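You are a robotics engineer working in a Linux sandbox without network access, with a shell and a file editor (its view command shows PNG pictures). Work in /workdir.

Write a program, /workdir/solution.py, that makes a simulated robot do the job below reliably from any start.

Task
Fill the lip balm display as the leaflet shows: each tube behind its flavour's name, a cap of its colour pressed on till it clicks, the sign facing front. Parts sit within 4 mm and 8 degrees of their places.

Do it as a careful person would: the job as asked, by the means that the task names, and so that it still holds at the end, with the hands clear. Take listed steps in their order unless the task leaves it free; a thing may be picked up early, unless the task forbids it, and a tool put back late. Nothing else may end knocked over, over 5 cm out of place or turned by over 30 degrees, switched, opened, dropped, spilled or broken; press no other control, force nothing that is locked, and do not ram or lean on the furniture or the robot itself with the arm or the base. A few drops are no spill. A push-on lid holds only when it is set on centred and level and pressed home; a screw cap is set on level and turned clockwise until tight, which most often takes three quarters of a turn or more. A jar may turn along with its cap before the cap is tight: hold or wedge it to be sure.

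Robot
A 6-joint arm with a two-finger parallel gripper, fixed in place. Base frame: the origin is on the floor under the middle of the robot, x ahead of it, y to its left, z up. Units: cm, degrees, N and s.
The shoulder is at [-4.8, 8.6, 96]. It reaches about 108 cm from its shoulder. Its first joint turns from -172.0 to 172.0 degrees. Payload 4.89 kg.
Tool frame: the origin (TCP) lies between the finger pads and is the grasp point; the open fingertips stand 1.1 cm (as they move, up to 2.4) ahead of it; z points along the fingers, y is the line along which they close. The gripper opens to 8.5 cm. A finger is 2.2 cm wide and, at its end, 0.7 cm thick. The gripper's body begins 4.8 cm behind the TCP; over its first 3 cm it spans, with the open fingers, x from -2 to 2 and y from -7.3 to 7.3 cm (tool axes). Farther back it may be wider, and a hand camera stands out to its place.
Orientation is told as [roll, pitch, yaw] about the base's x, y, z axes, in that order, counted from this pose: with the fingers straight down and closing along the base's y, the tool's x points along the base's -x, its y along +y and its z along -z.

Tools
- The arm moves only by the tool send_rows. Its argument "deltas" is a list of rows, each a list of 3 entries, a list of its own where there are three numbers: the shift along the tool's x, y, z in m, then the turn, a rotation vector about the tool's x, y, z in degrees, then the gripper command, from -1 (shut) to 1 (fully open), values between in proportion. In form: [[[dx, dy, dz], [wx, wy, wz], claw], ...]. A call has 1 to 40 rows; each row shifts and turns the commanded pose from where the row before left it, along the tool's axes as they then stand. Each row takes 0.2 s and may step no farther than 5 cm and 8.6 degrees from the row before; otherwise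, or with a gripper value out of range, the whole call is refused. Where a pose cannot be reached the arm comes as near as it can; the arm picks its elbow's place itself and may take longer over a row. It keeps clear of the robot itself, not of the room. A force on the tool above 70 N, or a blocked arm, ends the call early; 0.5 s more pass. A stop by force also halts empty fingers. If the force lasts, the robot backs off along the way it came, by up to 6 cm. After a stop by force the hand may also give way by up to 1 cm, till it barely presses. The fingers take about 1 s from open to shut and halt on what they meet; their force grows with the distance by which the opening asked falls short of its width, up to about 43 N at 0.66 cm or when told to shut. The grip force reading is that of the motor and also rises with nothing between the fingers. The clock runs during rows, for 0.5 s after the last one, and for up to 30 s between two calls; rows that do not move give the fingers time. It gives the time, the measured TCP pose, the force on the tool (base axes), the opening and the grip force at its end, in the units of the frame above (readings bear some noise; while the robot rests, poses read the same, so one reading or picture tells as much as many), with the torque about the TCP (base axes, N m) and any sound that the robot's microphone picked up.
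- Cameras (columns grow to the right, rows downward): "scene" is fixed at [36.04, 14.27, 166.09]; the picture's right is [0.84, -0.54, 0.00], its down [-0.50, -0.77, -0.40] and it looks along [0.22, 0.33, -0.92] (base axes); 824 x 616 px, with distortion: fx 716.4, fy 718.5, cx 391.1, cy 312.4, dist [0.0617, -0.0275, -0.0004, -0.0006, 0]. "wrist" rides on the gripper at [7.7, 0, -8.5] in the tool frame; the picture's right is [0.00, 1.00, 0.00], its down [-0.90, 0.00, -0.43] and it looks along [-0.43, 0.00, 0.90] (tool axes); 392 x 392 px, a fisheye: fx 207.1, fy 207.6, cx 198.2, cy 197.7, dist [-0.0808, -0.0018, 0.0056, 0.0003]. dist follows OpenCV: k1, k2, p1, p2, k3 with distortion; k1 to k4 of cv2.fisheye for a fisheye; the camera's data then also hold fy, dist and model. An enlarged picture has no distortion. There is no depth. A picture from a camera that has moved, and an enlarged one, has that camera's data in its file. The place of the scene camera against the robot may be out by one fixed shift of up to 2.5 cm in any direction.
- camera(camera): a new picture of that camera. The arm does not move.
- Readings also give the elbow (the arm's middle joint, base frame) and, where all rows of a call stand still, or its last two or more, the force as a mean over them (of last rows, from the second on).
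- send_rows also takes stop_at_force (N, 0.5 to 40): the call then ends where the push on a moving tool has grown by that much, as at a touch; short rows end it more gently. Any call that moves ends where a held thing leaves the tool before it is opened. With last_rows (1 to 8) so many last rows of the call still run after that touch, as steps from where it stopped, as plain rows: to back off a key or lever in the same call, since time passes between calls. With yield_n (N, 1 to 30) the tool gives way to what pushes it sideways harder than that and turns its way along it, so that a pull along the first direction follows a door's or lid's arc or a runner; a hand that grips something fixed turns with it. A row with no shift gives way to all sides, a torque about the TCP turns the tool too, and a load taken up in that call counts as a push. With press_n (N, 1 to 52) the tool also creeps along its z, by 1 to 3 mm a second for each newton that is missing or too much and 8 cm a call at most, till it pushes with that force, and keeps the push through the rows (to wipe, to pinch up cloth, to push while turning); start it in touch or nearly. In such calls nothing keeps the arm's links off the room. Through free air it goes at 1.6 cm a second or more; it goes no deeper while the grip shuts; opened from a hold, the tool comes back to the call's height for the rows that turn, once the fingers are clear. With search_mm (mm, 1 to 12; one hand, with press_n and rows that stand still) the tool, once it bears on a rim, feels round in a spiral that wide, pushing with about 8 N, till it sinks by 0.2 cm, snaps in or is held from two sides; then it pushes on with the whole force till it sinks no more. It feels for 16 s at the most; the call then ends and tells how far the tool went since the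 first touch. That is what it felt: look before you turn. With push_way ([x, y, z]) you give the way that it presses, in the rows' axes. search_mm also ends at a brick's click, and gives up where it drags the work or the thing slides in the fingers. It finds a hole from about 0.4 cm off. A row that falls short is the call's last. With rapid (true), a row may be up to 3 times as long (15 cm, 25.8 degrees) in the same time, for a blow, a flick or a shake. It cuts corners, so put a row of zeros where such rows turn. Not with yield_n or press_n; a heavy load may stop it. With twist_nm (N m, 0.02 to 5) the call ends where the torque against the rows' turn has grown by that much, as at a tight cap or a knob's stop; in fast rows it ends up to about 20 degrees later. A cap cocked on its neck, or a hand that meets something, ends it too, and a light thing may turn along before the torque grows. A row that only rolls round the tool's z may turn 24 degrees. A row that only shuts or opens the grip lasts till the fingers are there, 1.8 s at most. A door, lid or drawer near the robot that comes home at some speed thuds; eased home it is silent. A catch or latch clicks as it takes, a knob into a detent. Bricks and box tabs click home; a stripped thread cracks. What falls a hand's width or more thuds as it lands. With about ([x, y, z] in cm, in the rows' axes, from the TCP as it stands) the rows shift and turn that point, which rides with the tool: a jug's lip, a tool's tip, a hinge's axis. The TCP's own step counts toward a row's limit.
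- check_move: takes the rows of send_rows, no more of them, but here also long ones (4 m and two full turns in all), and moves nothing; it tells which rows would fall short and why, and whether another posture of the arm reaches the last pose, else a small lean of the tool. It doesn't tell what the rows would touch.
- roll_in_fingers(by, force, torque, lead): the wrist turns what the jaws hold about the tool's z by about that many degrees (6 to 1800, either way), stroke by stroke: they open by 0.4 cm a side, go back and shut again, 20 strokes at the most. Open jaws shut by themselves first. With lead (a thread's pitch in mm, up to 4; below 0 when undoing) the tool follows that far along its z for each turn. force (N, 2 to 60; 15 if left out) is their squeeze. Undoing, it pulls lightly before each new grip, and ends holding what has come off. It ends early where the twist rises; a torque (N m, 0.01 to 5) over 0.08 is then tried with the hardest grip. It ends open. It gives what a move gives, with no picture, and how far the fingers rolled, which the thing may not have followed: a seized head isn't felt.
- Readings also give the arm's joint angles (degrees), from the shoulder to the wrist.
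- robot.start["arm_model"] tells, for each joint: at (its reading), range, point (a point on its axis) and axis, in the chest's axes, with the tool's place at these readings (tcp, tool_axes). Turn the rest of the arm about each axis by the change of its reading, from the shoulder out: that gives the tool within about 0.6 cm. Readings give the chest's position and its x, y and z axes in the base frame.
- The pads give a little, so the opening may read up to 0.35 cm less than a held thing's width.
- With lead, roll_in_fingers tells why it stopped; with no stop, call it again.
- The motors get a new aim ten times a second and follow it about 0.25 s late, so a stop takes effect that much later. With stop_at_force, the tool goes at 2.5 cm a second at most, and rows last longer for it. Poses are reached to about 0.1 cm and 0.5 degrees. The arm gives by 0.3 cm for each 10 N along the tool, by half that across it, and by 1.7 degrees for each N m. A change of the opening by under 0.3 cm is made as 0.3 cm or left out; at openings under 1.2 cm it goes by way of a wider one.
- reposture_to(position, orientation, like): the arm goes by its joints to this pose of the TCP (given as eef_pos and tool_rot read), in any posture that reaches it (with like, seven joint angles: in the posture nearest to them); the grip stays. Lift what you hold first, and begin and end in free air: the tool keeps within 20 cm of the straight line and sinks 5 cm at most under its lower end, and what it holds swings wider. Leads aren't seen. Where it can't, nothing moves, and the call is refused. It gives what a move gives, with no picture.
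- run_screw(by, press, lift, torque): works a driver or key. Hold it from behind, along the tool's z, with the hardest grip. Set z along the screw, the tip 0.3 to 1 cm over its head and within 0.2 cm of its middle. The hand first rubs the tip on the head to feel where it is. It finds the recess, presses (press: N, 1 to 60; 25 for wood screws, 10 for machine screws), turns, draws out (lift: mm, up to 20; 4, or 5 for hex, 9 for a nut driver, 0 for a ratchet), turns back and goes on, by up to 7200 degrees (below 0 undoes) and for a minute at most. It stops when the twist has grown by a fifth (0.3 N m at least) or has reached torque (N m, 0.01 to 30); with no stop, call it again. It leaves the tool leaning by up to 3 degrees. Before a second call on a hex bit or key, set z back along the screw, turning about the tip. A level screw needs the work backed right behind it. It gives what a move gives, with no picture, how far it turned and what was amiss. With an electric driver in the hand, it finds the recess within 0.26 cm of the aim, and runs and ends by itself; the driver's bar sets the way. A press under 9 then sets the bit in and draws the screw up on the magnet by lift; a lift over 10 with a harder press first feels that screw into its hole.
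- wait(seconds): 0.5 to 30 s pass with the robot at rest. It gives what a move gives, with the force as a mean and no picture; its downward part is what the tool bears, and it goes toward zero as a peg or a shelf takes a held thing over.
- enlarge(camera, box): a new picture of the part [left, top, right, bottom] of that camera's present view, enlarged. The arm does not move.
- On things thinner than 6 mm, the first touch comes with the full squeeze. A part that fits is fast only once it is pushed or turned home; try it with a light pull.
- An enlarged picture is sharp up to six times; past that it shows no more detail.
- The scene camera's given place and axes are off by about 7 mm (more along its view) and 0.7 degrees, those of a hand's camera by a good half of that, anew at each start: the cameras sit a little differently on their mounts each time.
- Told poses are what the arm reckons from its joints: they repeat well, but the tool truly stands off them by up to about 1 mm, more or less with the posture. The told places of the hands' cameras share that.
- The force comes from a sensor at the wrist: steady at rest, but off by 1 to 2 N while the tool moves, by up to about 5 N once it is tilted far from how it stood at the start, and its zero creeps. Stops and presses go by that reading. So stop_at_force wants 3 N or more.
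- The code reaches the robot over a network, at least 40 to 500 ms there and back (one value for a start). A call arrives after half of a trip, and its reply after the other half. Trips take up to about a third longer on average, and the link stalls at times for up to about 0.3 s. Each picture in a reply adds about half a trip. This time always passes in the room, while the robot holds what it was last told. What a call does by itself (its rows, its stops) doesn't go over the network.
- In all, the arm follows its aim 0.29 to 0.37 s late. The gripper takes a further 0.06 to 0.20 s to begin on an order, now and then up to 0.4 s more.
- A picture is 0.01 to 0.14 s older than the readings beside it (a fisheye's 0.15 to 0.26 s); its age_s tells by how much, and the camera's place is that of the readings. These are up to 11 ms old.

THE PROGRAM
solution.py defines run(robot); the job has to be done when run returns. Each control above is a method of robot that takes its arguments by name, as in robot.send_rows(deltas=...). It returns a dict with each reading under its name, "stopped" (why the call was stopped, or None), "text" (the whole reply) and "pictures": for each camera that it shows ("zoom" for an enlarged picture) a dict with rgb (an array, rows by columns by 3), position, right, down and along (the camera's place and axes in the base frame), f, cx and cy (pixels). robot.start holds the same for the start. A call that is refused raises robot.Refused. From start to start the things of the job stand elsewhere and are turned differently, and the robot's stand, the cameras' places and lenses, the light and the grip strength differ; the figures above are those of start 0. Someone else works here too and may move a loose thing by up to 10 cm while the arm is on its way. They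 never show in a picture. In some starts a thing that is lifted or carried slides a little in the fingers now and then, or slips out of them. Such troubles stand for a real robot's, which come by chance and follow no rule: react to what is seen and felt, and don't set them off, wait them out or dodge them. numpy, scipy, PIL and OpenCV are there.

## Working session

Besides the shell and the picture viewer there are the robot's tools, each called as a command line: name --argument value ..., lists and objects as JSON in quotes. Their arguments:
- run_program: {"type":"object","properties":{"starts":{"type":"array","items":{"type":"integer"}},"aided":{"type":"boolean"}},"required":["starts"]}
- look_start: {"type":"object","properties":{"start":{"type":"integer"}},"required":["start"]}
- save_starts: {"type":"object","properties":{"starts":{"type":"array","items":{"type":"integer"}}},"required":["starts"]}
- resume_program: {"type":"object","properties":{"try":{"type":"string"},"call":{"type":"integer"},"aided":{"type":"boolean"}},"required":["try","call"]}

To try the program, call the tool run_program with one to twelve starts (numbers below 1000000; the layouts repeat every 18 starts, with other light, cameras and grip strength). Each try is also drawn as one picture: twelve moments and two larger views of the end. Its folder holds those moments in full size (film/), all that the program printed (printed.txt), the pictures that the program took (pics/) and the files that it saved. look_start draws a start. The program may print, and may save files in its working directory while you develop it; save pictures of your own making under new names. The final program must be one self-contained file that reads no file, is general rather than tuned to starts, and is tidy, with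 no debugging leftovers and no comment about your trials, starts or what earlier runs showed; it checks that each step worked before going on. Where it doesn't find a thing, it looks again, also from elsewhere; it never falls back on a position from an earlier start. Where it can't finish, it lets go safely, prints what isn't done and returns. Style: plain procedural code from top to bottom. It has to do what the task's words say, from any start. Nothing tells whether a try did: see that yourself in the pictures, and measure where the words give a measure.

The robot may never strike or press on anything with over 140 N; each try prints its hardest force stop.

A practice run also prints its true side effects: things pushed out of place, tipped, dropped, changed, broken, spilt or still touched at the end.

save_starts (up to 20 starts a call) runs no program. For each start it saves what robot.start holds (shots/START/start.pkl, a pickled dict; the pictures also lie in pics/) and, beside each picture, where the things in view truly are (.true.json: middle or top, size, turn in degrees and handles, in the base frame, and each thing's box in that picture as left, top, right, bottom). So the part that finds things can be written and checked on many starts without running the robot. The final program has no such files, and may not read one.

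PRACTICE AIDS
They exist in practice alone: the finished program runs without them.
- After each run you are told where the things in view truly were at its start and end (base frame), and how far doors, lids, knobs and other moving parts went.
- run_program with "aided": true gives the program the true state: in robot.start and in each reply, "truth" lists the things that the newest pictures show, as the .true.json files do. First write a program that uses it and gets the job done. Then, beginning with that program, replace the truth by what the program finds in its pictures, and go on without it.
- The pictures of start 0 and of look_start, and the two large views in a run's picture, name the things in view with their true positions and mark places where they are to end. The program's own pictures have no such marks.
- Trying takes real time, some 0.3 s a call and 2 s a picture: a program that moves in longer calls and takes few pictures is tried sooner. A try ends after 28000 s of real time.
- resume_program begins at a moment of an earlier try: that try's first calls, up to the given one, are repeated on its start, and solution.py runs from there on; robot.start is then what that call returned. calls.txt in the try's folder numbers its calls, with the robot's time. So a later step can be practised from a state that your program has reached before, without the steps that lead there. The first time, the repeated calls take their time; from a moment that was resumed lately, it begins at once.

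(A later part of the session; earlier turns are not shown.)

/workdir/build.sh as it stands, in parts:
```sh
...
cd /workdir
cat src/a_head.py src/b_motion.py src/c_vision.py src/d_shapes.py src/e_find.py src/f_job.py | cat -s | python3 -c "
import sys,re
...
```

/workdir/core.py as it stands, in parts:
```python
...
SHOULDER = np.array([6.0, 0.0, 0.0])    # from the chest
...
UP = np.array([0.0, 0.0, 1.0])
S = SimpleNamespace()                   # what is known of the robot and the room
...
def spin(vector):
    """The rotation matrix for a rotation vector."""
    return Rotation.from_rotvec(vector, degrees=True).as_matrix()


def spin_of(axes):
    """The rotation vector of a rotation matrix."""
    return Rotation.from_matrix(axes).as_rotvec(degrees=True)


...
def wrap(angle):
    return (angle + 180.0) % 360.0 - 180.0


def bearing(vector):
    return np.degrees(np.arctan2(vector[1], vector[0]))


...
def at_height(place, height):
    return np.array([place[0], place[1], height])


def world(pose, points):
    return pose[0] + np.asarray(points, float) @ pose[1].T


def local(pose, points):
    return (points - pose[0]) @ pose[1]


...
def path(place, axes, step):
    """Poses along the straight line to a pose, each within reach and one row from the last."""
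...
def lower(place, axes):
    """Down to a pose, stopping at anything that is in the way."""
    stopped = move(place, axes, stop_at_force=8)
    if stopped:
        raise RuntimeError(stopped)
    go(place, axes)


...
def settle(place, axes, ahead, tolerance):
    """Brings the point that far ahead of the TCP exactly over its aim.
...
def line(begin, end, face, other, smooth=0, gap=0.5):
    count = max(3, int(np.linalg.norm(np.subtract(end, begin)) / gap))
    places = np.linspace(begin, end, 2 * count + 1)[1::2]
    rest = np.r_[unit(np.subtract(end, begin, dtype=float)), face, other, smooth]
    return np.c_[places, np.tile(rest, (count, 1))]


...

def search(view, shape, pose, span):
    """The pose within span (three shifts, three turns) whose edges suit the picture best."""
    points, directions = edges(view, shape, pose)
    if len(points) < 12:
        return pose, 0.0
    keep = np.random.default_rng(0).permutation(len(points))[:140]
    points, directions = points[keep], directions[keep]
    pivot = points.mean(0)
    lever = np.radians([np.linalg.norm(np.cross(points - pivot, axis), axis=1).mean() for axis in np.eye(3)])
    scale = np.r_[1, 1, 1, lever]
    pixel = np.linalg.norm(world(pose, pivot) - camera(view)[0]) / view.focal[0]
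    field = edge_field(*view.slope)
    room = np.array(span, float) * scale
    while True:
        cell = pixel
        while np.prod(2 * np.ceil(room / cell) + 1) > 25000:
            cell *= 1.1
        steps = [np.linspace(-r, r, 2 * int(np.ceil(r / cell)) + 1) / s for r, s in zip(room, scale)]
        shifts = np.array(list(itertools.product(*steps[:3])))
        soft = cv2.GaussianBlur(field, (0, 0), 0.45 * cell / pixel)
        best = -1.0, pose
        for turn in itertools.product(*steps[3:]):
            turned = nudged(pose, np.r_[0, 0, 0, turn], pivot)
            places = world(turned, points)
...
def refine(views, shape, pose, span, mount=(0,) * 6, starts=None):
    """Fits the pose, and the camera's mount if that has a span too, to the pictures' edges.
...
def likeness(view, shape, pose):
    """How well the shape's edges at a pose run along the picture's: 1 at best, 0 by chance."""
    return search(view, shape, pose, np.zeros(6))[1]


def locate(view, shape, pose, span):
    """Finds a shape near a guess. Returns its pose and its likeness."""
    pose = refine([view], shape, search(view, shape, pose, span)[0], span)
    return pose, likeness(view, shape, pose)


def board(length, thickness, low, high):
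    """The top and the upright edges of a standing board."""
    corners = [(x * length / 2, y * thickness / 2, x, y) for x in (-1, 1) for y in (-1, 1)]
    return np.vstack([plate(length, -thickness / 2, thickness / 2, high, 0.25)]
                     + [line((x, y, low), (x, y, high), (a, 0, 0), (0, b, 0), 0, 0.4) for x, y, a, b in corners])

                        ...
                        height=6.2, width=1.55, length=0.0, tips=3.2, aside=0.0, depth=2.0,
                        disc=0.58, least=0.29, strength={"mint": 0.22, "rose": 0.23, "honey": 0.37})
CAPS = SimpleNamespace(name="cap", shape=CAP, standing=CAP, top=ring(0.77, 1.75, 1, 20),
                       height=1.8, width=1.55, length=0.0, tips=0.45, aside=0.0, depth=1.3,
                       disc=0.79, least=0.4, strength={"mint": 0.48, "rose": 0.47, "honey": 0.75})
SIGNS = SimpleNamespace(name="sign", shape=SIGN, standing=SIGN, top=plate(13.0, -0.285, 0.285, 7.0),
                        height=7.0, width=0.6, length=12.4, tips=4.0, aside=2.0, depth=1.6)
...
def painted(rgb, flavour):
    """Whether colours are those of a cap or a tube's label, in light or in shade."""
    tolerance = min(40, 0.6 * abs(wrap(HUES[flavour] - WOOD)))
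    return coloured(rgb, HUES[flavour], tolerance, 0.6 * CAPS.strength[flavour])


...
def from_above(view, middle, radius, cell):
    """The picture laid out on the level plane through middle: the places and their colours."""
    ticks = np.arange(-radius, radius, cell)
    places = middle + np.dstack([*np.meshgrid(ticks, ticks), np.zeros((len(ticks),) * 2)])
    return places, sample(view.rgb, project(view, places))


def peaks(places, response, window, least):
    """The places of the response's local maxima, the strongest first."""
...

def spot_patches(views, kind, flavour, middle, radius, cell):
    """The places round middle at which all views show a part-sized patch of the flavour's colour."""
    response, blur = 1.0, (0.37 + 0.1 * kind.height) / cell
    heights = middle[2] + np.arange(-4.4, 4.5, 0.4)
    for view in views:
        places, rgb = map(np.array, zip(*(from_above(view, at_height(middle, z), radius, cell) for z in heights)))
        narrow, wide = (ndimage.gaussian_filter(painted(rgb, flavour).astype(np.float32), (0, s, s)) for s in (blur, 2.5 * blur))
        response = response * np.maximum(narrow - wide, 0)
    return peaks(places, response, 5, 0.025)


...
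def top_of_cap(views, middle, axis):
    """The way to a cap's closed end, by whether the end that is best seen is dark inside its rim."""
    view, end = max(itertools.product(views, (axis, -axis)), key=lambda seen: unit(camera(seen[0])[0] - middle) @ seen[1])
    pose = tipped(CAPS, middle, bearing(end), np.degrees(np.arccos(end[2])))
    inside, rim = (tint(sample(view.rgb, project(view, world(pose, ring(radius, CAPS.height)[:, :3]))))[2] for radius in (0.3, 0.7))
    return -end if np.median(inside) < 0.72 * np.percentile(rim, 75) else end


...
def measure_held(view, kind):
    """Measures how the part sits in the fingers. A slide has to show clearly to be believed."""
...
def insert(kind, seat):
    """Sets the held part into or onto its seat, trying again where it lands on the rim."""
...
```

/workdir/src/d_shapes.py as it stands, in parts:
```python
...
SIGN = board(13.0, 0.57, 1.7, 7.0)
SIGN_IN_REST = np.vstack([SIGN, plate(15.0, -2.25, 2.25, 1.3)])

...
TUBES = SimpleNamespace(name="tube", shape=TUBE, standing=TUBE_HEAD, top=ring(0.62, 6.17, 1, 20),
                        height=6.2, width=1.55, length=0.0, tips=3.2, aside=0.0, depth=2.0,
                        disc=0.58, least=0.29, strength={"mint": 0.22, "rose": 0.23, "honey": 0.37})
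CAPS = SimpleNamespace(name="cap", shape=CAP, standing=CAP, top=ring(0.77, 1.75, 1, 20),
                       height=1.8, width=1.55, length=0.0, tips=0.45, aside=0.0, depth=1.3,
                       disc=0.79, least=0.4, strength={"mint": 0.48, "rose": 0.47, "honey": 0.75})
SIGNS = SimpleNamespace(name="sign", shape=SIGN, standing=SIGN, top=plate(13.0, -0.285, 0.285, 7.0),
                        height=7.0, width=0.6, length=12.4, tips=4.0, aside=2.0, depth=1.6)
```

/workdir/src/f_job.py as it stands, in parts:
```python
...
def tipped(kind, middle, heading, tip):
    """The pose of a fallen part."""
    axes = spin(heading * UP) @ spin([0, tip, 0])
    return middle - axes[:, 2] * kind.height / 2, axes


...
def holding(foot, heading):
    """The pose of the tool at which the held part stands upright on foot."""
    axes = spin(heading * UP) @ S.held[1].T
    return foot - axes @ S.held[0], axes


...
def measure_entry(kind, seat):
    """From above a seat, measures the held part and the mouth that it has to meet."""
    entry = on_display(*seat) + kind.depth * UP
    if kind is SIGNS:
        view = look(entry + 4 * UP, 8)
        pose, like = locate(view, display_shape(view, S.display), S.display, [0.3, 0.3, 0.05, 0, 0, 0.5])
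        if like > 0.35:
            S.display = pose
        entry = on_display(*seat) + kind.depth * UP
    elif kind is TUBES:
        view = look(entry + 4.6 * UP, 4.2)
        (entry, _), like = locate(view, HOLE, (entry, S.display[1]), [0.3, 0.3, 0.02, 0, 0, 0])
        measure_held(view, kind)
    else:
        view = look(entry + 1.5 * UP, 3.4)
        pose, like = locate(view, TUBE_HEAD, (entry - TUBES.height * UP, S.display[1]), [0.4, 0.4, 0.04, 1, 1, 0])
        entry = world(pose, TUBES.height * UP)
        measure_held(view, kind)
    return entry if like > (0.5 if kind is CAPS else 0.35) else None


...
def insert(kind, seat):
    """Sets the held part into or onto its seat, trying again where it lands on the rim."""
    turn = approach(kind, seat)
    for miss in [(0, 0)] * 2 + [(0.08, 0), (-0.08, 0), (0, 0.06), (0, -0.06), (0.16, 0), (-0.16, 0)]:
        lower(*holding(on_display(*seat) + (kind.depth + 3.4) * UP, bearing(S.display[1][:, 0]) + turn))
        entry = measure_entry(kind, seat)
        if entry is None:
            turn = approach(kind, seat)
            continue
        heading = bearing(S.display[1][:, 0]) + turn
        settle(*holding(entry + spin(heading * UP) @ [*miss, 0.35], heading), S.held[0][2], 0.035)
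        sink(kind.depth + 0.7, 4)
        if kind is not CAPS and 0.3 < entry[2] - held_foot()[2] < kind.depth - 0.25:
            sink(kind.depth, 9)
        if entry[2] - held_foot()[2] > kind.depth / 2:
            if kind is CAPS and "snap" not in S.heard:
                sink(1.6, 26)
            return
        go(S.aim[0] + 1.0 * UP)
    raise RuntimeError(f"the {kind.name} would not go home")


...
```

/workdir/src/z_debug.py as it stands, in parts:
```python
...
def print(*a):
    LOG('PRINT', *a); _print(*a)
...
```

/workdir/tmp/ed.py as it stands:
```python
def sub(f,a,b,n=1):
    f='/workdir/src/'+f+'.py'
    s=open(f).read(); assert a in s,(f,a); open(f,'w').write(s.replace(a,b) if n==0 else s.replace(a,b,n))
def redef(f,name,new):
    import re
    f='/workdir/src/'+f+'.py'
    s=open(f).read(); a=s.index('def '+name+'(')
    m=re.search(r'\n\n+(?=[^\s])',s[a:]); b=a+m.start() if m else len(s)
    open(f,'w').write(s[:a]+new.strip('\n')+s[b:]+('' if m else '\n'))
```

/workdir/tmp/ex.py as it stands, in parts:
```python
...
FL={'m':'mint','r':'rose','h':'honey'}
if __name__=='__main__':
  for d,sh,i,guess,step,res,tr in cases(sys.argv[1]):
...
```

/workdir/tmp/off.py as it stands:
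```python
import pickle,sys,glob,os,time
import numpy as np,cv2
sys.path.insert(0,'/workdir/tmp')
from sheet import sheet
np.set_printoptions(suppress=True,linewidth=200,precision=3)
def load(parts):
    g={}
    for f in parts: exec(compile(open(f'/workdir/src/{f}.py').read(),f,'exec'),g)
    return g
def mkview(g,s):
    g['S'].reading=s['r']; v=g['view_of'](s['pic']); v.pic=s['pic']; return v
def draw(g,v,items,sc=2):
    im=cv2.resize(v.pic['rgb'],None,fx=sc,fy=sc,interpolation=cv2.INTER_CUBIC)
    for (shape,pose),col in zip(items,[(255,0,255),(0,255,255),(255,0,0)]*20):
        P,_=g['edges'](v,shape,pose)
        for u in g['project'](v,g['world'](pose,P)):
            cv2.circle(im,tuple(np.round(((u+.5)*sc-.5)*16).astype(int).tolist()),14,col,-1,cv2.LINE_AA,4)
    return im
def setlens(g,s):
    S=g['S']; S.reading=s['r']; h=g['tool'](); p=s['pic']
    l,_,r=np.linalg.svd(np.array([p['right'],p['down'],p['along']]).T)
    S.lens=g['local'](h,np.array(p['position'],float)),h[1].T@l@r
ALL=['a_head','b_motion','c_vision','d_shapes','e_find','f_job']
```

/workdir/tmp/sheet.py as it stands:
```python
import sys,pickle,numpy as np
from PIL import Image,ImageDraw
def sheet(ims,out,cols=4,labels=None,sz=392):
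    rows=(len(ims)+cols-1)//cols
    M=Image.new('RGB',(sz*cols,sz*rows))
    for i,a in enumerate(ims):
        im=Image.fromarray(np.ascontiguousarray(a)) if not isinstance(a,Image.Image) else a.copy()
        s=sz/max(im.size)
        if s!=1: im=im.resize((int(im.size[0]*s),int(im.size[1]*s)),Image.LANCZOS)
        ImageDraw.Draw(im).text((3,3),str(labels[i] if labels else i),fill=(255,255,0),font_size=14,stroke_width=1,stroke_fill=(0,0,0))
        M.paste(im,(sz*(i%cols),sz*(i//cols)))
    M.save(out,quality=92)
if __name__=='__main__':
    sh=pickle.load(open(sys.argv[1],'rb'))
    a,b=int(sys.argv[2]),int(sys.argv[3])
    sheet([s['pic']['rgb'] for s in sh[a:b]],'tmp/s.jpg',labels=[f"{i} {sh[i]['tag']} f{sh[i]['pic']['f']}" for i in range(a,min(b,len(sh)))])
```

View /workdir/tmp/s.jpg

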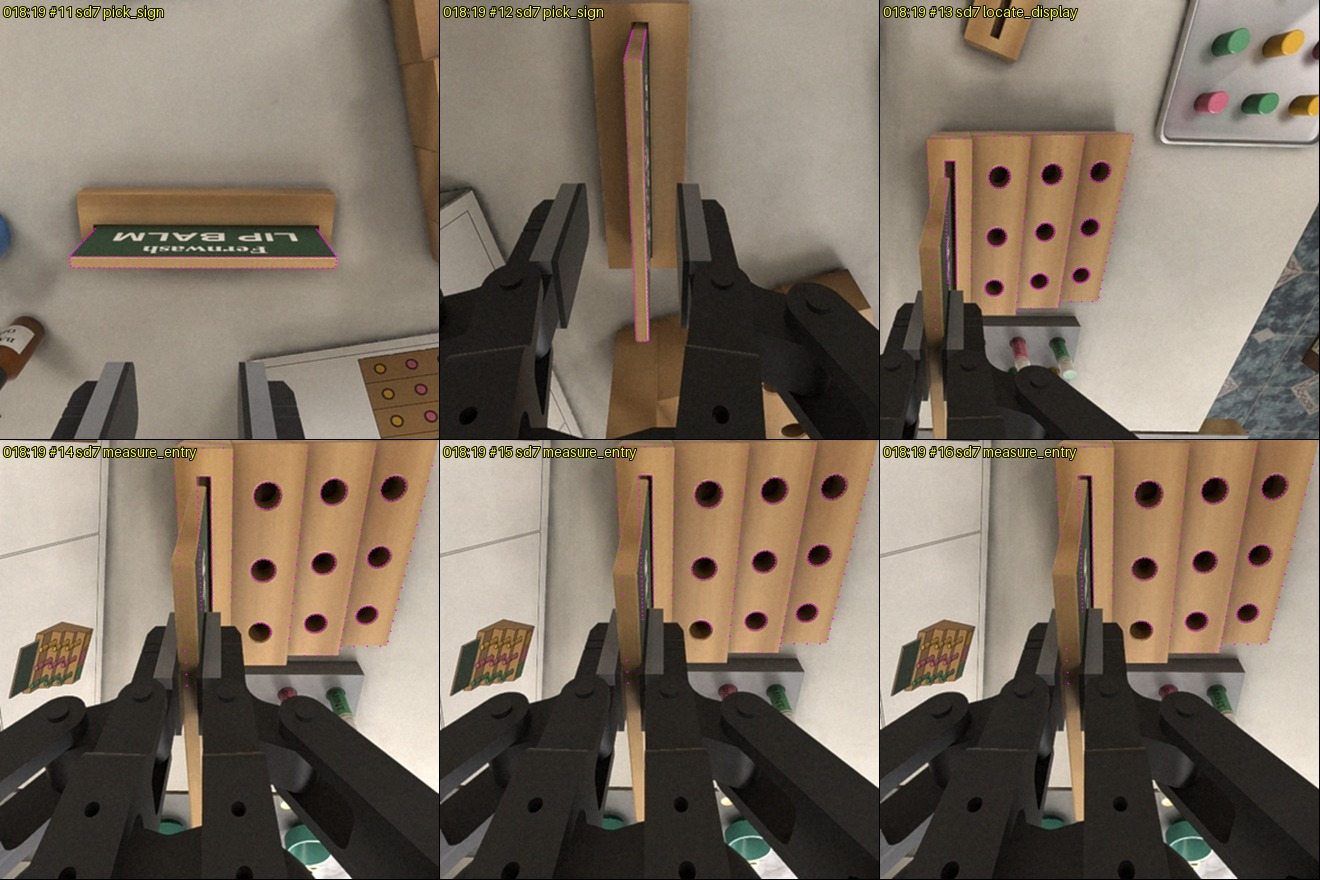

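```bash
cd /workdir; cat > tmp/sg.py <<'EOF'
import sys
sys.path.insert(0,'/workdir/tmp')
from off import *
g=load(ALL); globals().update({k:v for k,v in g.items() if not k.startswith('__')})
HELD=np.vstack([board(13.0,0.57,0.0,7.0)]+[line((6.5*x,-0.25,3.5+3.5*z),(6.5*x,0.25,3.5+3.5*z),(x,0,0),(0,0,z),0,0.025) for x in (-1,1) for z in (-1,1)])
SIGNS.shape=HELD
ims=[];labs=[]
for d in sys.argv[1:]:
  for d in sorted(glob.glob('runs/'+d)):
    sh=pickle.load(open(d+'/shots.pkl','rb')); setlens(g,sh[0])
    for i,s in enumerate(sh[:30]):
        if s['tag'].startswith('sd') and 'measure_entry' in s['tag']:
            S.mount=s['mount']; S.held=s['held']; v=mkview(g,s); t0=time.time()
            h0=S.held
            nom=world(v.hand,h0[0]),v.hand[1]@h0[1]
            l0=locate(v,HELD,nom,[0.08,0.03,0.04,0,0.3,0])[1]
            measure_held(v,SIGNS)
            p=world(v.hand,S.held[0]),v.hand[1]@S.held[1]
            print(d[5:],i,'like0',round(l0,2),'like',round(likeness(v,HELD,p),2),'d',local(nom,p[0]).round(2),spin_of(nom[1].T@p[1]).round(1),'centre',world(S.held,3.5*UP).round(2),round(time.time()-t0,1))
            ims.append(draw(g,v,[(HELD,p)])[:500,150:650]); labs.append(f'{d[5:]} {i}')
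            if i>15: break
sheet(ims[:8],'tmp/s.jpg',cols=4,labels=labs,sz=360)
EOF
python3 tmp/sg.py '018_start19' '016*'
```

```text
018_start19 14 like0 0.31 like 0.44 d [ 0.33 -0.03  0.34] [ 0.  -1.8 -0. ] centre [-1.8   0.03  2.58] 3.8
018_start19 15 like0 0.24 like 0.54 d [ 0.76  0.   -0.36] [ 0.  -9.2  0. ] centre [-1.82 -0.01  3.32] 3.6
018_start19 16 like0 0.24 like 0.54 d [ 0.77  0.   -0.3 ] [ 0.  -9.2 -0. ] centre [-1.8  -0.01  3.27] 3.7
016_start200 14 like0 0.49 like 0.49 d [0.05 0.   0.01] [-0.  -0.3 -0. ] centre [-1.88 -0.    2.85] 3.5
016_start201 14 like0 0.74 like 0.74 d [ 0.02 -0.   -0.03] [ 0.  -0.6  0. ] centre [-1.98  0.    2.81] 0.8
016_start202 14 like0 0.62 like 0.62 d [0.03 0.   0.02] [-0.  -0.6 -0. ] centre [-1.75 -0.    3.24] 0.8
016_start203 14 like0 0.55 like 0.55 d [-0.02  0.03  0.05] [-0.  -0.2 -0. ] centre [-2.08 -0.02  2.74] 0.7
016_start204 14 like0 0.56 like 0.56 d [ 0.03 -0.    0.04] [-0.  -0.2  0. ] centre [-1.99 -0.    2.79] 0.7
016_start205 15 like0 0.54 like 0.54 d [ 0.03 -0.    0.02] [ 0. -0. -0.] centre [-2.07  0.    2.77] 0.7
016_start206 14 like0 0.65 like 0.65 d [ 0.04 -0.01  0.02] [-0.  -0.2 -0. ] centre [-1.94  0.01  2.88] 0.8
016_start207 14 like0 0.55 like 0.55 d [ 0.04  0.04 -0.04] [ 0.  -0.1 -0. ] centre [-1.97 -0.03  2.91] 0.8
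016_start208 14 like0 0.65 like 0.65 d [0.04 0.   0.04] [ 0.  -0.2  0. ] centre [-1.96 -0.    2.9 ] 0.7
016_start209 14 like0 0.62 like 0.62 d [ 0.02  0.   -0.04] [ 0.  -0.1  0. ] centre [-2.02  0.    2.83] 0.8
016_start210 14 like0 0.54 like 0.54 d [ 0.03 -0.   -0.01] [-0.  -0.3 -0. ] centre [-1.97 -0.    2.94] 0.8
016_start214 14 like0 0.55 like 0.55 d [ 0.   -0.03  0.01] [ 0.  -0.5 -0. ] centre [-2.09  0.03  2.75] 0.7
```

View /workdir/tmp/s.jpg

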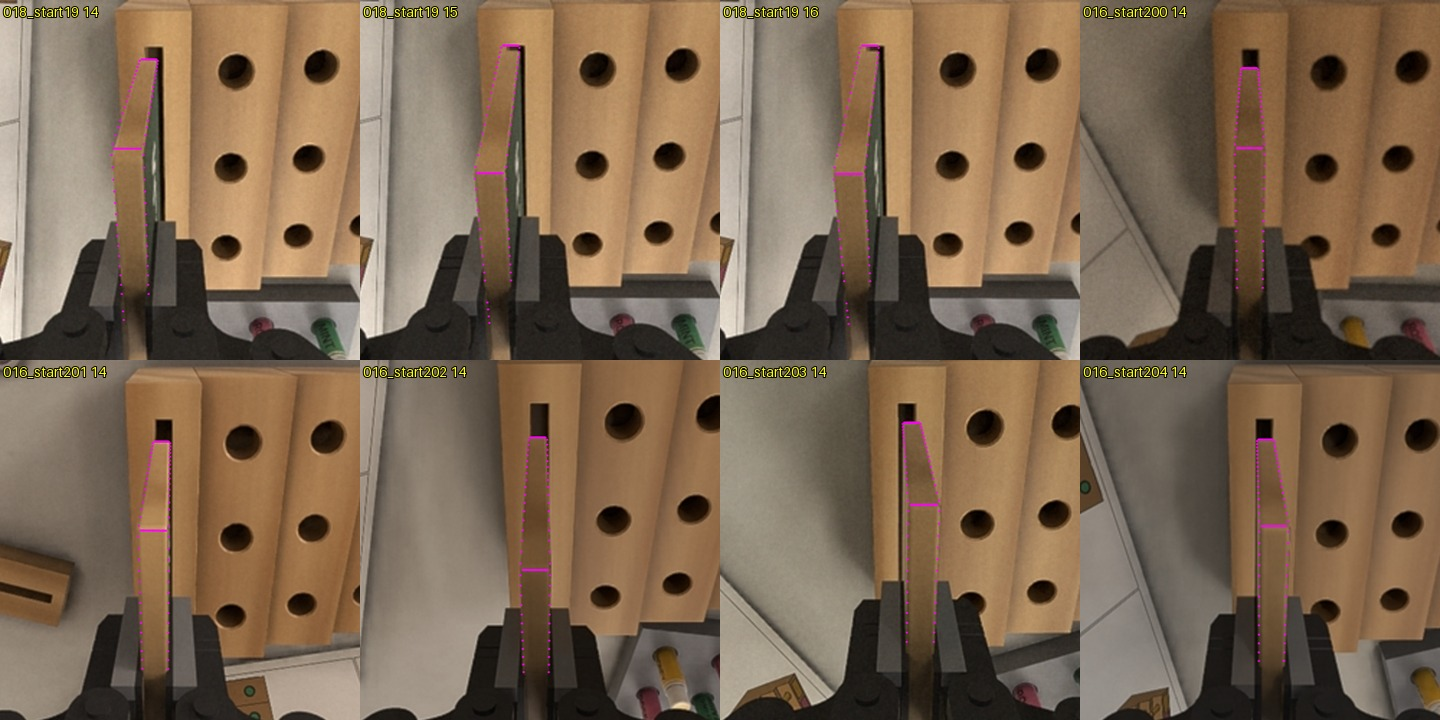

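```bash
cd /workdir; cat > tmp/e.py <<'EOF'
import sys; sys.path.insert(0,'/workdir/tmp')
from ed import *
sub('src/d_shapes.py','''SIGN_IN_REST =''','''SIGN_HELD = np.vstack([board(13.0, 0.57, 0.0, 7.0)] + [line((x, -0.25, z), (x, 0.25, z), (x / 6.5, 0, 0), (0, 0, z / 3.5 - 1), 0, 0.025)
                                                       for x in (-6.5, 6.5) for z in (0.0, 7.0)])
SIGN_IN_REST =''')
sub('src/d_shapes.py','name="sign", shape=SIGN,','name="sign", shape=SIGN_HELD,')
sub('src/f_job.py','''[0.3, 0.3, 0.02, 0, 0, 0])
        measure_held(view, kind)
''','''[0.3, 0.3, 0.02, 0, 0, 0])
''')
sub('src/f_job.py','''        entry = world(pose, TUBES.height * UP)
        measure_held(view, kind)
''','''        entry = world(pose, TUBES.height * UP)
    measure_held(view, kind)
''')
sub('src/f_job.py','''        settle(*holding(entry + spin(heading * UP) @ [*miss, 0.35], heading), S.held[0][2], 0.035)
''','''        place, axes = holding(entry + spin(heading * UP) @ [*miss, 0.35], heading)
        lower(place + 0.35 * UP, axes)
        settle(place, axes, S.held[0][2], 0.035)
''')
EOF
cat tmp/ed.py; python3 tmp/e.py
cat > tmp/mkrec.py <<'EOF'
import sys
sys.path.insert(0,'/workdir/tmp')
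from off import *
R=[]
for d in sorted(glob.glob('runs/018*')):
    sh=pickle.load(open(d+'/shots.pkl','rb'))
    for s in sh:
        if 'rec' in s:
            r=dict(s['rec']); r['run']=d[14:]; r['first']=sh[0]; r['w']=sh[r['wide']:r['wide']+3]
            r['c']=sh[r['close']:r['close']+3] if r['truth'] and r['truth']['centre'][2]>70 else None
            if r['c']:
                nm=r['truth']['name']; c=np.array(r['truth']['centre'])
                a=[t for t in r['after'] if t[0]==nm]
                if a:
                    t=min(a,key=lambda t:np.linalg.norm(np.array(t[1])-c)); r['truth']=dict(name=nm,centre=t[1],tilt=t[2],yaw=t[3])
            R.append(r)
pickle.dump(R,open('tmp/recs.pkl','wb'))
C=[r for r in R if r['c']]
print(len(R),len(C))
ims=[cv2.resize(r['c'][0]['pic']['rgb'][60:332,60:332],(200,200)) for r in C]
sheet(ims,'tmp/s.jpg',cols=8,labels=[f"{k} {r['run']} t{r['truth']['tilt']}" for k,r in enumerate(C)],sz=190)
EOF
python3 tmp/mkrec.py
```

```text
def sub(f,a,b,n=1):
    f='/workdir/src/'+f+'.py'
    s=open(f).read(); assert a in s,(f,a); open(f,'w').write(s.replace(a,b) if n==0 else s.replace(a,b,n))
def redef(f,name,new):
    import re
    f='/workdir/src/'+f+'.py'
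    s=open(f).read(); a=s.index('def '+name+'(')
    m=re.search(r'\n\n+(?=[^\s])',s[a:]); b=a+m.start() if m else len(s)
    open(f,'w').write(s[:a]+new.strip('\n')+s[b:]+('' if m else '\n'))
68 41Traceback (most recent call last):
  File "/workdir/tmp/e.py", line 3, in <module>
    sub('src/d_shapes.py','''SIGN_IN_REST =''','''SIGN_HELD = np.vstack([board(13.0, 0.57, 0.0, 7.0)] + [line((x, -0.25, z), (x, 0.25, z), (x / 6.5, 0, 0), (0, 0, z / 3.5 - 1), 0, 0.025)
    ~~~^^^^^^^^^^^^^^^^^^^^^^^^^^^^^^^^^^^^^^^^^^^^^^^^^^^^^^^^^^^^^^^^^^^^^^^^^^^^^^^^^^^^^^^^^^^^^^^^^^^^^^^^^^^^^^^^^^^^^^^^^^^^^^^^^^^^^^^^^^^^^^^^^^^^^^^^^^^^^^^^^^^^^^^^^^^^^^^^^^^
                                                           for x in (-6.5, 6.5) for z in (0.0, 7.0)])
                                                           ^^^^^^^^^^^^^^^^^^^^^^^^^^^^^^^^^^^^^^^^^^
    SIGN_IN_REST =''')
    ^^^^^^^^^^^^^^^^^^
  File "/workdir/tmp/ed.py", line 3, in sub
    s=open(f).read(); assert a in s,(f,a); open(f,'w').write(s.replace(a,b) if n==0 else s.replace(a,b,n))
      ~~~~^^^
FileNotFoundError: [Errno 2] No such file or directory: '/workdir/src/src/d_shapes.py.py'
```

View /workdir/tmp/s.jpg

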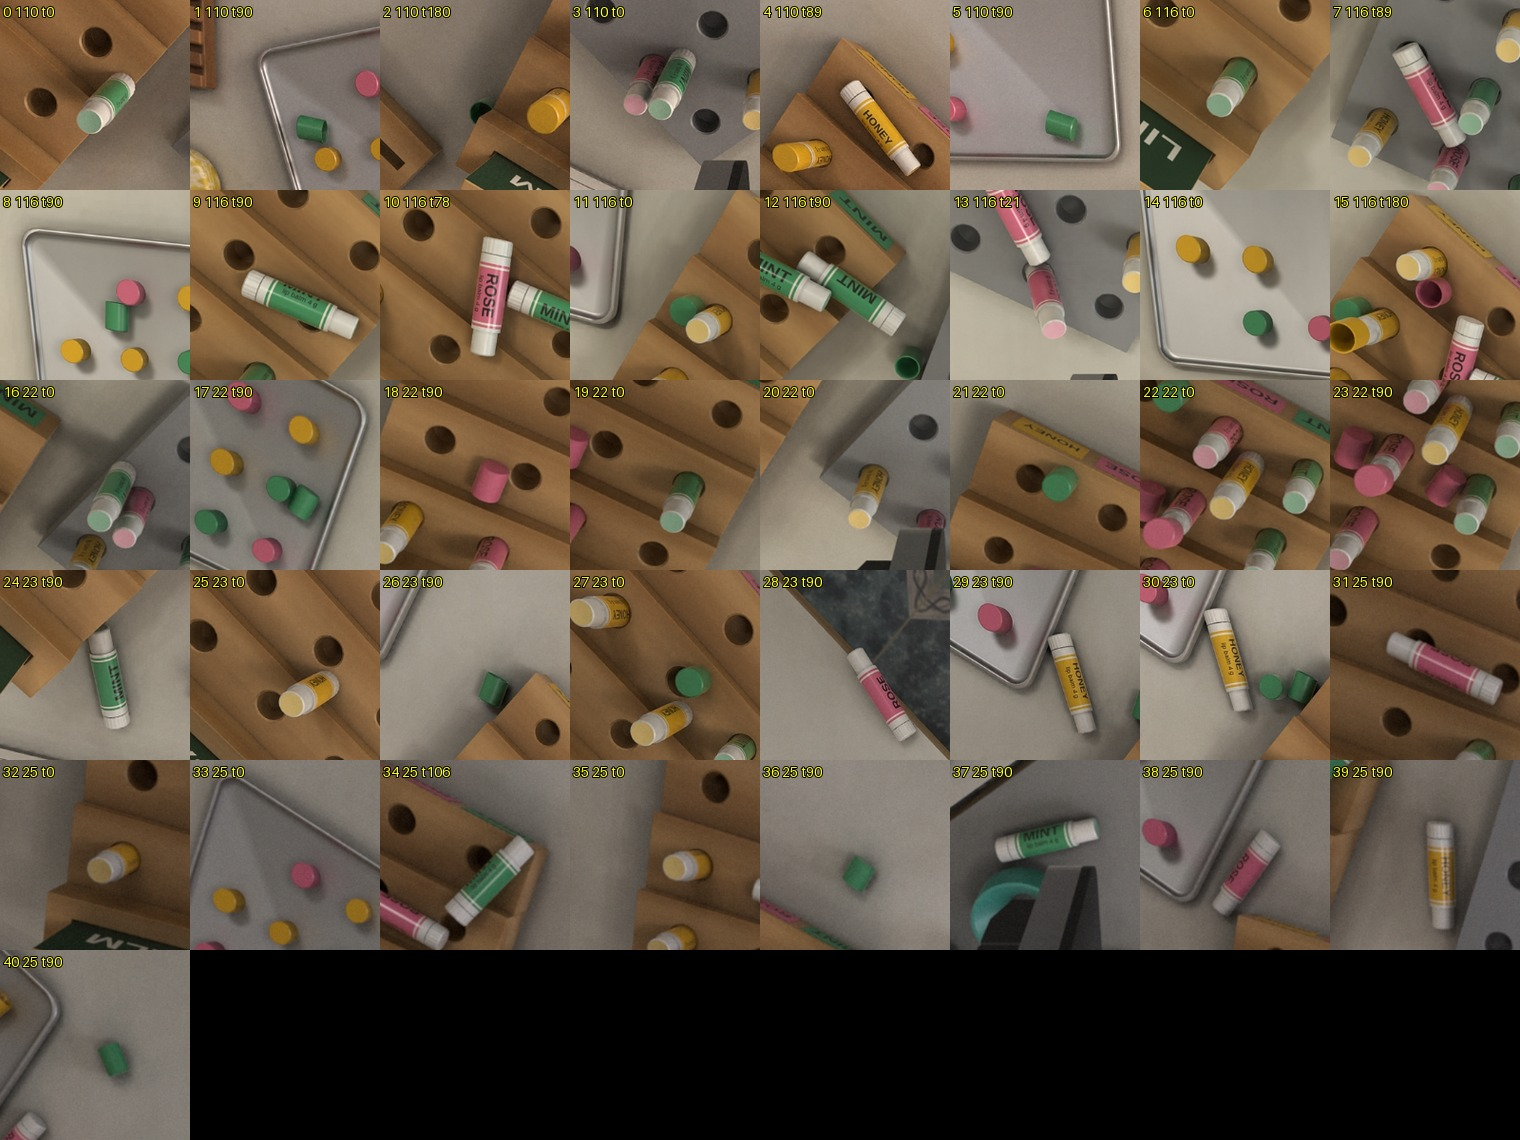

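```bash
cd /workdir; sed -i "s#'src/d_shapes.py'#'d_shapes'#; s#'src/f_job.py'#'f_job'#" tmp/e.py; python3 tmp/e.py
cat > tmp/rc.py <<'EOF'
import sys
sys.path.insert(0,'/workdir/tmp')
from off import *
cv2.setNumThreads(1)
g=load(ALL); globals().update({k:v for k,v in g.items() if not k.startswith('__')})
R=pickle.load(open('/workdir/tmp/recs.pkl','rb')); C=[r for r in R if r['c']]
KINDS={'tube':TUBES,'cap':CAPS,'sign':SIGNS}
def setup(r,key):
    setlens(g,r['first']); s=r[key][0]; S.mount=s['mount']; S.white=s['white']; S.display=s['display']; S.table=S.display[0][2]
    S.fitted=[(KINDS[k],p) for k,p in r['fitted']]; S.waiting=r['waiting']
    S.shoulder=np.array(r['first']['r']['chest position'])+SHOULDER
    return [mkview(g,s) for s in r[key]]
def true_axis(t):
    return tipped(TUBES,np.zeros(3),t['yaw']-90,t['tilt'])[1][:,2]
EOF
cat > tmp/x1.py <<'EOF'
from rc import *
from multiprocessing import Pool
def patches(views, kind, flavour, middle, radius, cell, heights):
    blur=(0.37 + 0.1 * kind.height) / cell
    resp=[]
    for view in views:
        places, rgb = map(np.array, zip(*(from_above(view, at_height(middle, z), radius, cell) for z in heights)))
        narrow, wide = (ndimage.gaussian_filter(painted(rgb, flavour).astype(np.float32), (0, s, s)) for s in (blur, 3 * blur))
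        resp.append(np.maximum(narrow - 1.5*wide, 0))
    a,b,c=resp
    response=np.sqrt((a*b+b*c+a*c)/3)
    ps=peaks(places, response, 5, 0.02)
    return [(p,response.reshape(-1)[np.linalg.norm(places.reshape(-1,3)-p,axis=1).argmin()]) for p in ps[:3]]
def one(k):
    r=C[k]; views=setup(r,'c'); kind=KINDS[r['kind']]; t=r['truth']; c=np.array(t['centre'])
    guess=c+np.random.default_rng(k).uniform(-.5,.5,3)
    ps=patches(views,kind,r['flavour'],guess,5,0.1,guess[2]+np.arange(-2.4,2.5,0.2))
    out=f"{k} {r['kind']} {r['flavour']} t{t['tilt']} "+' '.join(f"{(p-c).round(1)} {v:.2f}" for p,v in ps[:2])
    if 20<t['tilt']<160: ax=true_axis(t); poses=[tipped(kind,c,bearing(a),np.degrees(np.arccos(a[2]))) for a in (ax,-ax)]
    else: poses=[tipped(kind,c,0,t['tilt'])]
    for p in poses: out+=' | '+str(np.round([search(v,kind.shape,p,[.25,.25,.25,0,0,0])[1] for v in views],2))
    return out
if __name__=='__main__':
    for o in Pool(2).map(one,range(len(C))): print(o)
EOF
python3 tmp/x1.py
```

```text
0 tube mint t0 [ 0.5  0.3 -2.3] 0.10 | [0.69 0.57 0.47]
1 cap mint t90 [0.  0.1 0. ] 0.53 | [0.52 0.47 0.66] | [0.65 0.59 0.54]
2 cap mint t180 [-0.1 -0.2  1.1] 0.38 [4.7 4.7 2.7] 0.09 | [0.2  0.58 0.46]
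3 tube mint t0 [ 0.4  0.2 -2.1] 0.21 | [0.66 0.55 0.53]
4 tube honey t89 [-0.1  0.   0.1] 0.30 [ 3.4 -2.9  2.9] 0.18 | [0.37 0.42 0.36] | [0.57 0.61 0.45]
5 cap mint t90 [0. 0. 0.] 0.53 | [0.52 0.68 0.85] | [0.61 0.6  0.72]
6 tube mint t0 [ 4.9 -1.3  2.3] 0.20 [ 0.3  0.1 -1.9] 0.07 | [0.67 0.61 0.63]
7 tube rose t89 [ 0.1  0.1 -0.3] 0.33 [2.3 3.  0.5] 0.14 | [0.39 0.46 0.46] | [0.58 0.61 0.66]
8 cap mint t90 [ 0.1 -0.   0. ] 0.53 [1.5 5.4 0.6] 0.45 | [0.74 0.56 0.61] | [0.72 0.69 0.73]
9 tube mint t90 [ 0.2 -0.  -0.3] 0.35 [ 5.3 -0.1  1.1] 0.10 | [0.65 0.71 0.66] | [0.39 0.44 0.43]
10 tube rose t78 [ 0.1  0.  -0.3] 0.36 | [0.17 0.14 0.05] | [0.11 0.12 0.06]
11 cap mint t0 [-0.1 -0.   0.5] 0.48 | [0.38 0.65 0.74]
12 tube mint t90 [ 1.2 -4.6  1.3] 0.28 [ 0.3  0.5 -0.5] 0.24 | [0.54 0.55 0.41] | [0.33 0.42 0.38]
13 tube rose t21 [-2.  -4.6 -2.1] 0.31 [ 0.4 -0.  -1.3] 0.27 | [0.06 0.07 0.24] | [0.05 0.07 0.22]
14 cap mint t0 [0.  0.1 0.2] 0.51 | [0.82 0.82 0.89]
15 cap rose t180 [2.9 3.  1.4] 0.42 [-0.   0.2  0.6] 0.39 | [0.75 0.38 0.62]
16 tube mint t0 [ 0.1  0.2 -1.8] 0.20 [-0.4  4.8  1.4] 0.10 | [0.63 0.63 0.62]
17 cap mint t90 [ 5.2 -5.3 -0.9] 0.51 [ 0.  -0.3  0.1] 0.49 | [0.43 0.55 0.61] | [0.49 0.64 0.55]
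18 cap rose t90 [-0.1  0.1 -0. ] 0.53 [3.1 2.1 1.2] 0.42 | [0.5 0.5 0.4] | [0.6  0.59 0.48]
19 tube mint t0 [ 0.4  0.5 -2. ] 0.09 [ 0.   0.3 -1. ] 0.09 | [0.51 0.51 0.51]
20 tube honey t0 [ 0.4  0.4 -2.2] 0.26 | [0.58 0.58 0.58]
21 cap mint t0 [-0.   0.1  0.4] 0.50 | [0.62 0.62 0.72]
22 tube honey t0 [-0.   0.2 -1.4] 0.19 | [0.62 0.58 0.55]
23 cap rose t90 [ 0.1  0.1 -0.2] 0.45 [-4.8 -3.7 -2.2] 0.40 | [0.43 0.41 0.32] | [0.39 0.34 0.29]
24 tube mint t90 [ 0.8  0.5 -0.3] 0.20 [ 1.6 -5.1  2.1] 0.05 | [0.44 0.41 0.24] | [0.62 0.39 0.27]
25 tube honey t0 [-0.   0.  -1.5] 0.20 | [0.78 0.67 0.62]
26 cap mint t90 [ 0.1 -0.1 -0. ] 0.51 | [0.42 0.56 0.43] | [0.48 0.65 0.44]
27 cap mint t0 [-0.   0.   0.6] 0.49 [ 2.1  4.7 -0.6] 0.04 | [0.63 0.67 0.79]
28 tube rose t90 [ 0.2  0.2 -0.1] 0.37 | [0.45 0.45 0.43] | [0.6  0.62 0.58]
29 tube honey t90 [-0.   0.   0.2] 0.35 | [0.65 0.61 0.58] | [0.44 0.47 0.37]
30 cap mint t0 [-1.   1.6  0.2] 0.43 [-0.1  0.   0.8] 0.40 | [0.5  0.56 0.69]
31 tube rose t90 [ 0.   0.1 -0. ] 0.37 | [0.5  0.51 0.42] | [0.32 0.31 0.34]
32 tube honey t0 [ 0.1 -0.  -1.9] 0.16 | [0.59 0.49 0.53]
33 cap rose t0 [ 0.  -0.  -0.2] 0.53 | [0.57 0.64 0.71]
34 tube mint t106 [ 0.1 -0.  -0.1] 0.31 | [0.28 0.27 0.15] | [0.26 0.24 0.17]
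35 tube honey t0 [4.7 1.  0.2] 0.24 [ 0.1 -0.  -2. ] 0.16 | [0.64 0.52 0.55]
36 cap mint t90 [ 0.1 -0.  -0. ] 0.53 [4.6 2.5 1.8] 0.17 | [0.42 0.62 0.38] | [0.32 0.5  0.52]
37 tube mint t90 [ 0.4  0.2 -1. ] 0.24 [ 5.1  2.5 -2.8] 0.21 | [0.46 0.54 0.51] | [0.43 0.43 0.35]
38 tube rose t90 [-0.  -0.1 -0.2] 0.36 [ 0.3 -5.3  0.6] 0.05 | [0.32 0.37 0.29] | [0.45 0.47 0.48]
39 tube honey t90 [ 0.2 -0.1 -0.2] 0.30 | [0.38 0.42 0.37] | [0.26 0.36 0.31]
40 cap mint t90 [-0.1 -0.1  0. ] 0.53 | [0.39 0.64 0.44] | [0.29 0.72 0.56]
```

```bash
cd /workdir; cat > tmp/e.py <<'EOF'
import sys; sys.path.insert(0,'/workdir/tmp')
from ed import *
redef('e_find','spot_patches','''
def spot_patches(views, kind, flavour, middle, reach, cell):
    """The places round middle at which two views show a part-sized patch of the flavour's colour.

    reach: how far to search, sideways and in height.
    """
    blur, heights = (0.37 + 0.1 * kind.height) / cell, middle[2] + np.arange(-reach[1], reach[1], 2 * cell)
    patches = []
    for view in views:
        places, rgb = map(np.array, zip(*(from_above(view, at_height(middle, z), reach[0], cell) for z in heights)))
        paint = painted(rgb, flavour).astype(np.float32)
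        narrow, wide = (ndimage.gaussian_filter(paint, (0, s, s)) for s in (blur, 3 * blur))
        patches.append(np.maximum(narrow - 1.5 * wide, 0))
    return peaks(places, sum(a * b for a, b in itertools.combinations(patches, 2)), 5, kind.patch)
''')
sub('d_shapes','disc=0.58, least=0.29,','disc=0.58, least=0.29, patch=0.004,')
sub('d_shapes','disc=0.79, least=0.4,','disc=0.79, least=0.4, patch=0.06,')
redef('f_job','examine','''
def fit_fallen(views, kind, patch):
    """The pose of a part whose paint shows at a place, and its likeness."""
    fits = []
    for tip in range(0, 181, 30):
        lean = np.sin(np.radians(tip))
        middle = patch + (0.53 * kind.height - 1.35) * (1 - lean) * UP
        span = [0.45 * (1 - lean), 0.35, 0.6 * lean, 15 * (lean > 0.1), 0, 0]
        for heading in np.linspace(0, 360, max(1, round(12 * lean)), endpoint=False):
            fits.append([search(view, kind.shape, tipped(kind, middle, heading, tip), span, 2500) for view in views])
    poses = []
    for found in sorted(fits, key=lambda found: sum(like for _, like in found))[-4:]:
        starts = [pose for pose, _ in found]
        pose = refine(views, kind.shape, starts[0], [1, 1, 1, 20, 20, 0], starts=starts)
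        poses.append((pose, np.mean([search(view, kind.shape, pose, [0.06, 0.06, 0.06, 0, 0, 0])[1] for view in views])))
    return max(poses, key=lambda found: found[1])
''')
sub('c_vision','def search(view, shape, pose, span):','def search(view, shape, pose, span, tries=25000):')
sub('c_vision','+ 1) > 25000:','+ 1) > tries:')
EOF
python3 tmp/e.py
cat > tmp/x2.py <<'EOF'
from rc import *
from multiprocessing import Pool
def one(k):
    r=C[k]; views=setup(r,'c'); kind=KINDS[r['kind']]; t=r['truth']; c=np.array(t['centre'])
    if len(sys.argv)>1 and sys.argv[1]=='neg': kind=TUBES if kind is CAPS else CAPS
    guess=c+np.random.default_rng(k).uniform(-.5,.5,3)
    if kind is TUBES and t['tilt']<30: guess[2]-=1.5
    t0=time.time()
    ps=spot_patches(views,kind,r['flavour'],guess,(5,2.4),0.1)
    if not ps: return f'{k} nopatch'
    p=min(ps,key=lambda p:np.linalg.norm(p-guess))
    pose,like=fit_fallen(views,kind,p)
    middle, axis = world(pose, kind.height / 2 * UP), pose[1][:, 2]
    raw=np.degrees(np.arccos(axis[2]))
    if kind is CAPS: axis=top_of_cap(views,middle,axis)
    return f"{k} {kind.name} {r['flavour']} t{t['tilt']} h{wrap(t['yaw']-90):.0f} | like {like:.2f} d {(middle-c).round(1)} tip {np.degrees(np.arccos(axis[2])):.0f} ({raw:.0f}) h{bearing(axis):.0f} {time.time()-t0:.0f}s"
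if __name__=='__main__':
    for o in Pool(2).map(one,range(len(C))): print(o)
EOF
time python3 tmp/x2.py
```

```text
0 tube mint t0 h-174 | like 0.58 d [ 0.1 -0.   0.2] tip 0 (0) h-144 7s
1 cap mint t90 h87 | like 0.57 d [-0.  -0.1  0.1] tip 93 (87) h85 5s
2 cap mint t180 h177 | like 0.49 d [ 0. -0.  0.] tip 179 (1) h124 5s
3 tube mint t0 h-106 | like 0.58 d [0.1 0.  0.1] tip 0 (0) h-115 7s
4 tube honey t89 h-117 | like 0.60 d [0. 0. 0.] tip 90 (90) h65 6s
5 cap mint t90 h91 | like 0.69 d [-0.   0.   0.1] tip 91 (91) h91 5s
6 tube mint t0 h-147 | like 0.66 d [-0.  -0.   0.1] tip 1 (1) h-176 6s
7 tube rose t89 h-116 | like 0.64 d [ 0.1  0.  -0.2] tip 90 (90) h63 7s
8 cap mint t90 h-174 | like 0.71 d [ 0.1 -0.  -0. ] tip 90 (90) h5 5s
9 tube mint t90 h96 | like 0.67 d [ 0.1  0.1 -0.1] tip 90 (90) h96 7s
10 tube rose t78 h142 | like 0.66 d [0. 0. 0.] tip 79 (79) h17 6s
11 cap mint t0 h-164 | like 0.62 d [-0.   0.  -0.1] tip 1 (179) h105 5s
12 tube mint t90 h-92 | like 0.49 d [ 0.1  0.  -0.1] tip 89 (89) h-92 7s
13 tube rose t21 h-104 | like 0.43 d [ 0.  -0.3  0.2] tip 29 (29) h100 7s
14 cap mint t0 h174 | like 0.91 d [ 0.1  0.1 -0.1] tip 0 (180) h-121 5s
15 cap rose t180 h-89 | like 0.63 d [ 0. -0.  0.] tip 179 (1) h-173 5s
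16 tube mint t0 h-119 | like 0.63 d [-0.   0.   0.1] tip 0 (0) h-140 7s
17 cap mint t90 h177 | like 0.57 d [ 0.  -0.  -0.1] tip 92 (88) h179 5s
18 cap rose t90 h-173 | like 0.58 d [-0.1  0.1  0. ] tip 92 (88) h-172 5s
19 tube mint t0 h-151 | like 0.56 d [0.  0.1 0.3] tip 2 (2) h-147 6s
20 tube honey t0 h-74 | like 0.58 d [-0.1  0.   0.1] tip 1 (1) h32 7s
21 cap mint t0 h179 | like 0.70 d [ 0.   0.1 -0.2] tip 0 (180) h75 5s
22 tube honey t0 h-71 | like 0.59 d [-0.  0.  0.] tip 0 (0) h-103 7s
23 cap rose t90 h-4 | like 0.40 d [0.  0.  0.1] tip 92 (88) h179 5s
24 tube mint t90 h39 | like 0.35 d [ 0.5  0.2 -0.8] tip 93 (93) h41 6s
25 tube honey t0 h111 | like 0.69 d [-0.  -0.1  0.2] tip 0 (0) h164 6s
26 cap mint t90 h-176 | like 0.52 d [ 0.1 -0.  -0.1] tip 91 (89) h-177 4s
27 cap mint t0 h152 | like 0.70 d [ 0.   0.  -0.2] tip 1 (179) h94 5s
28 tube rose t90 h78 | like 0.59 d [ 0.  -0.1  0. ] tip 90 (90) h-103 6s
29 tube honey t90 h39 | like 0.61 d [-0.  0. -0.] tip 91 (91) h39 6s
30 cap mint t0 h156 | like 0.59 d [-0.  -0.   0.2] tip 1 (1) h-145 5s
31 tube rose t90 h-82 | like 0.48 d [ 0.1 -0.1 -0.1] tip 90 (90) h-82 7s
32 tube honey t0 h173 | like 0.53 d [ 0.  -0.1  0.1] tip 0 (0) h126 7s
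33 cap rose t0 h164 | like 0.67 d [ 0.1 -0.  -0.2] tip 1 (179) h73 5s
34 tube mint t106 h159 | like 0.47 d [ 0.1 -0.1 -0.2] tip 112 (112) h169 6s
35 tube honey t0 h-70 | like 0.57 d [ 0.  -0.1  0.1] tip 0 (0) h-65 6s
36 cap mint t90 h3 | like 0.48 d [ 0.1 -0.  -0. ] tip 92 (88) h-178 4s
37 tube mint t90 h159 | like 0.47 d [ 0.  -0.1 -0.1] tip 89 (89) h159 6s
38 tube rose t90 h166 | like 0.47 d [-0.  -0.1 -0.1] tip 91 (91) h-14 6s
39 tube honey t90 h38 | like 0.40 d [ 0.  -0.1 -0. ] tip 91 (91) h39 6s
40 cap mint t90 h-125 | like 0.51 d [ 0.  -0.1 -0.2] tip 91 (89) h-125 4s
real	2m9.706s
user	3m52.436s
sys	0m0.884s
```

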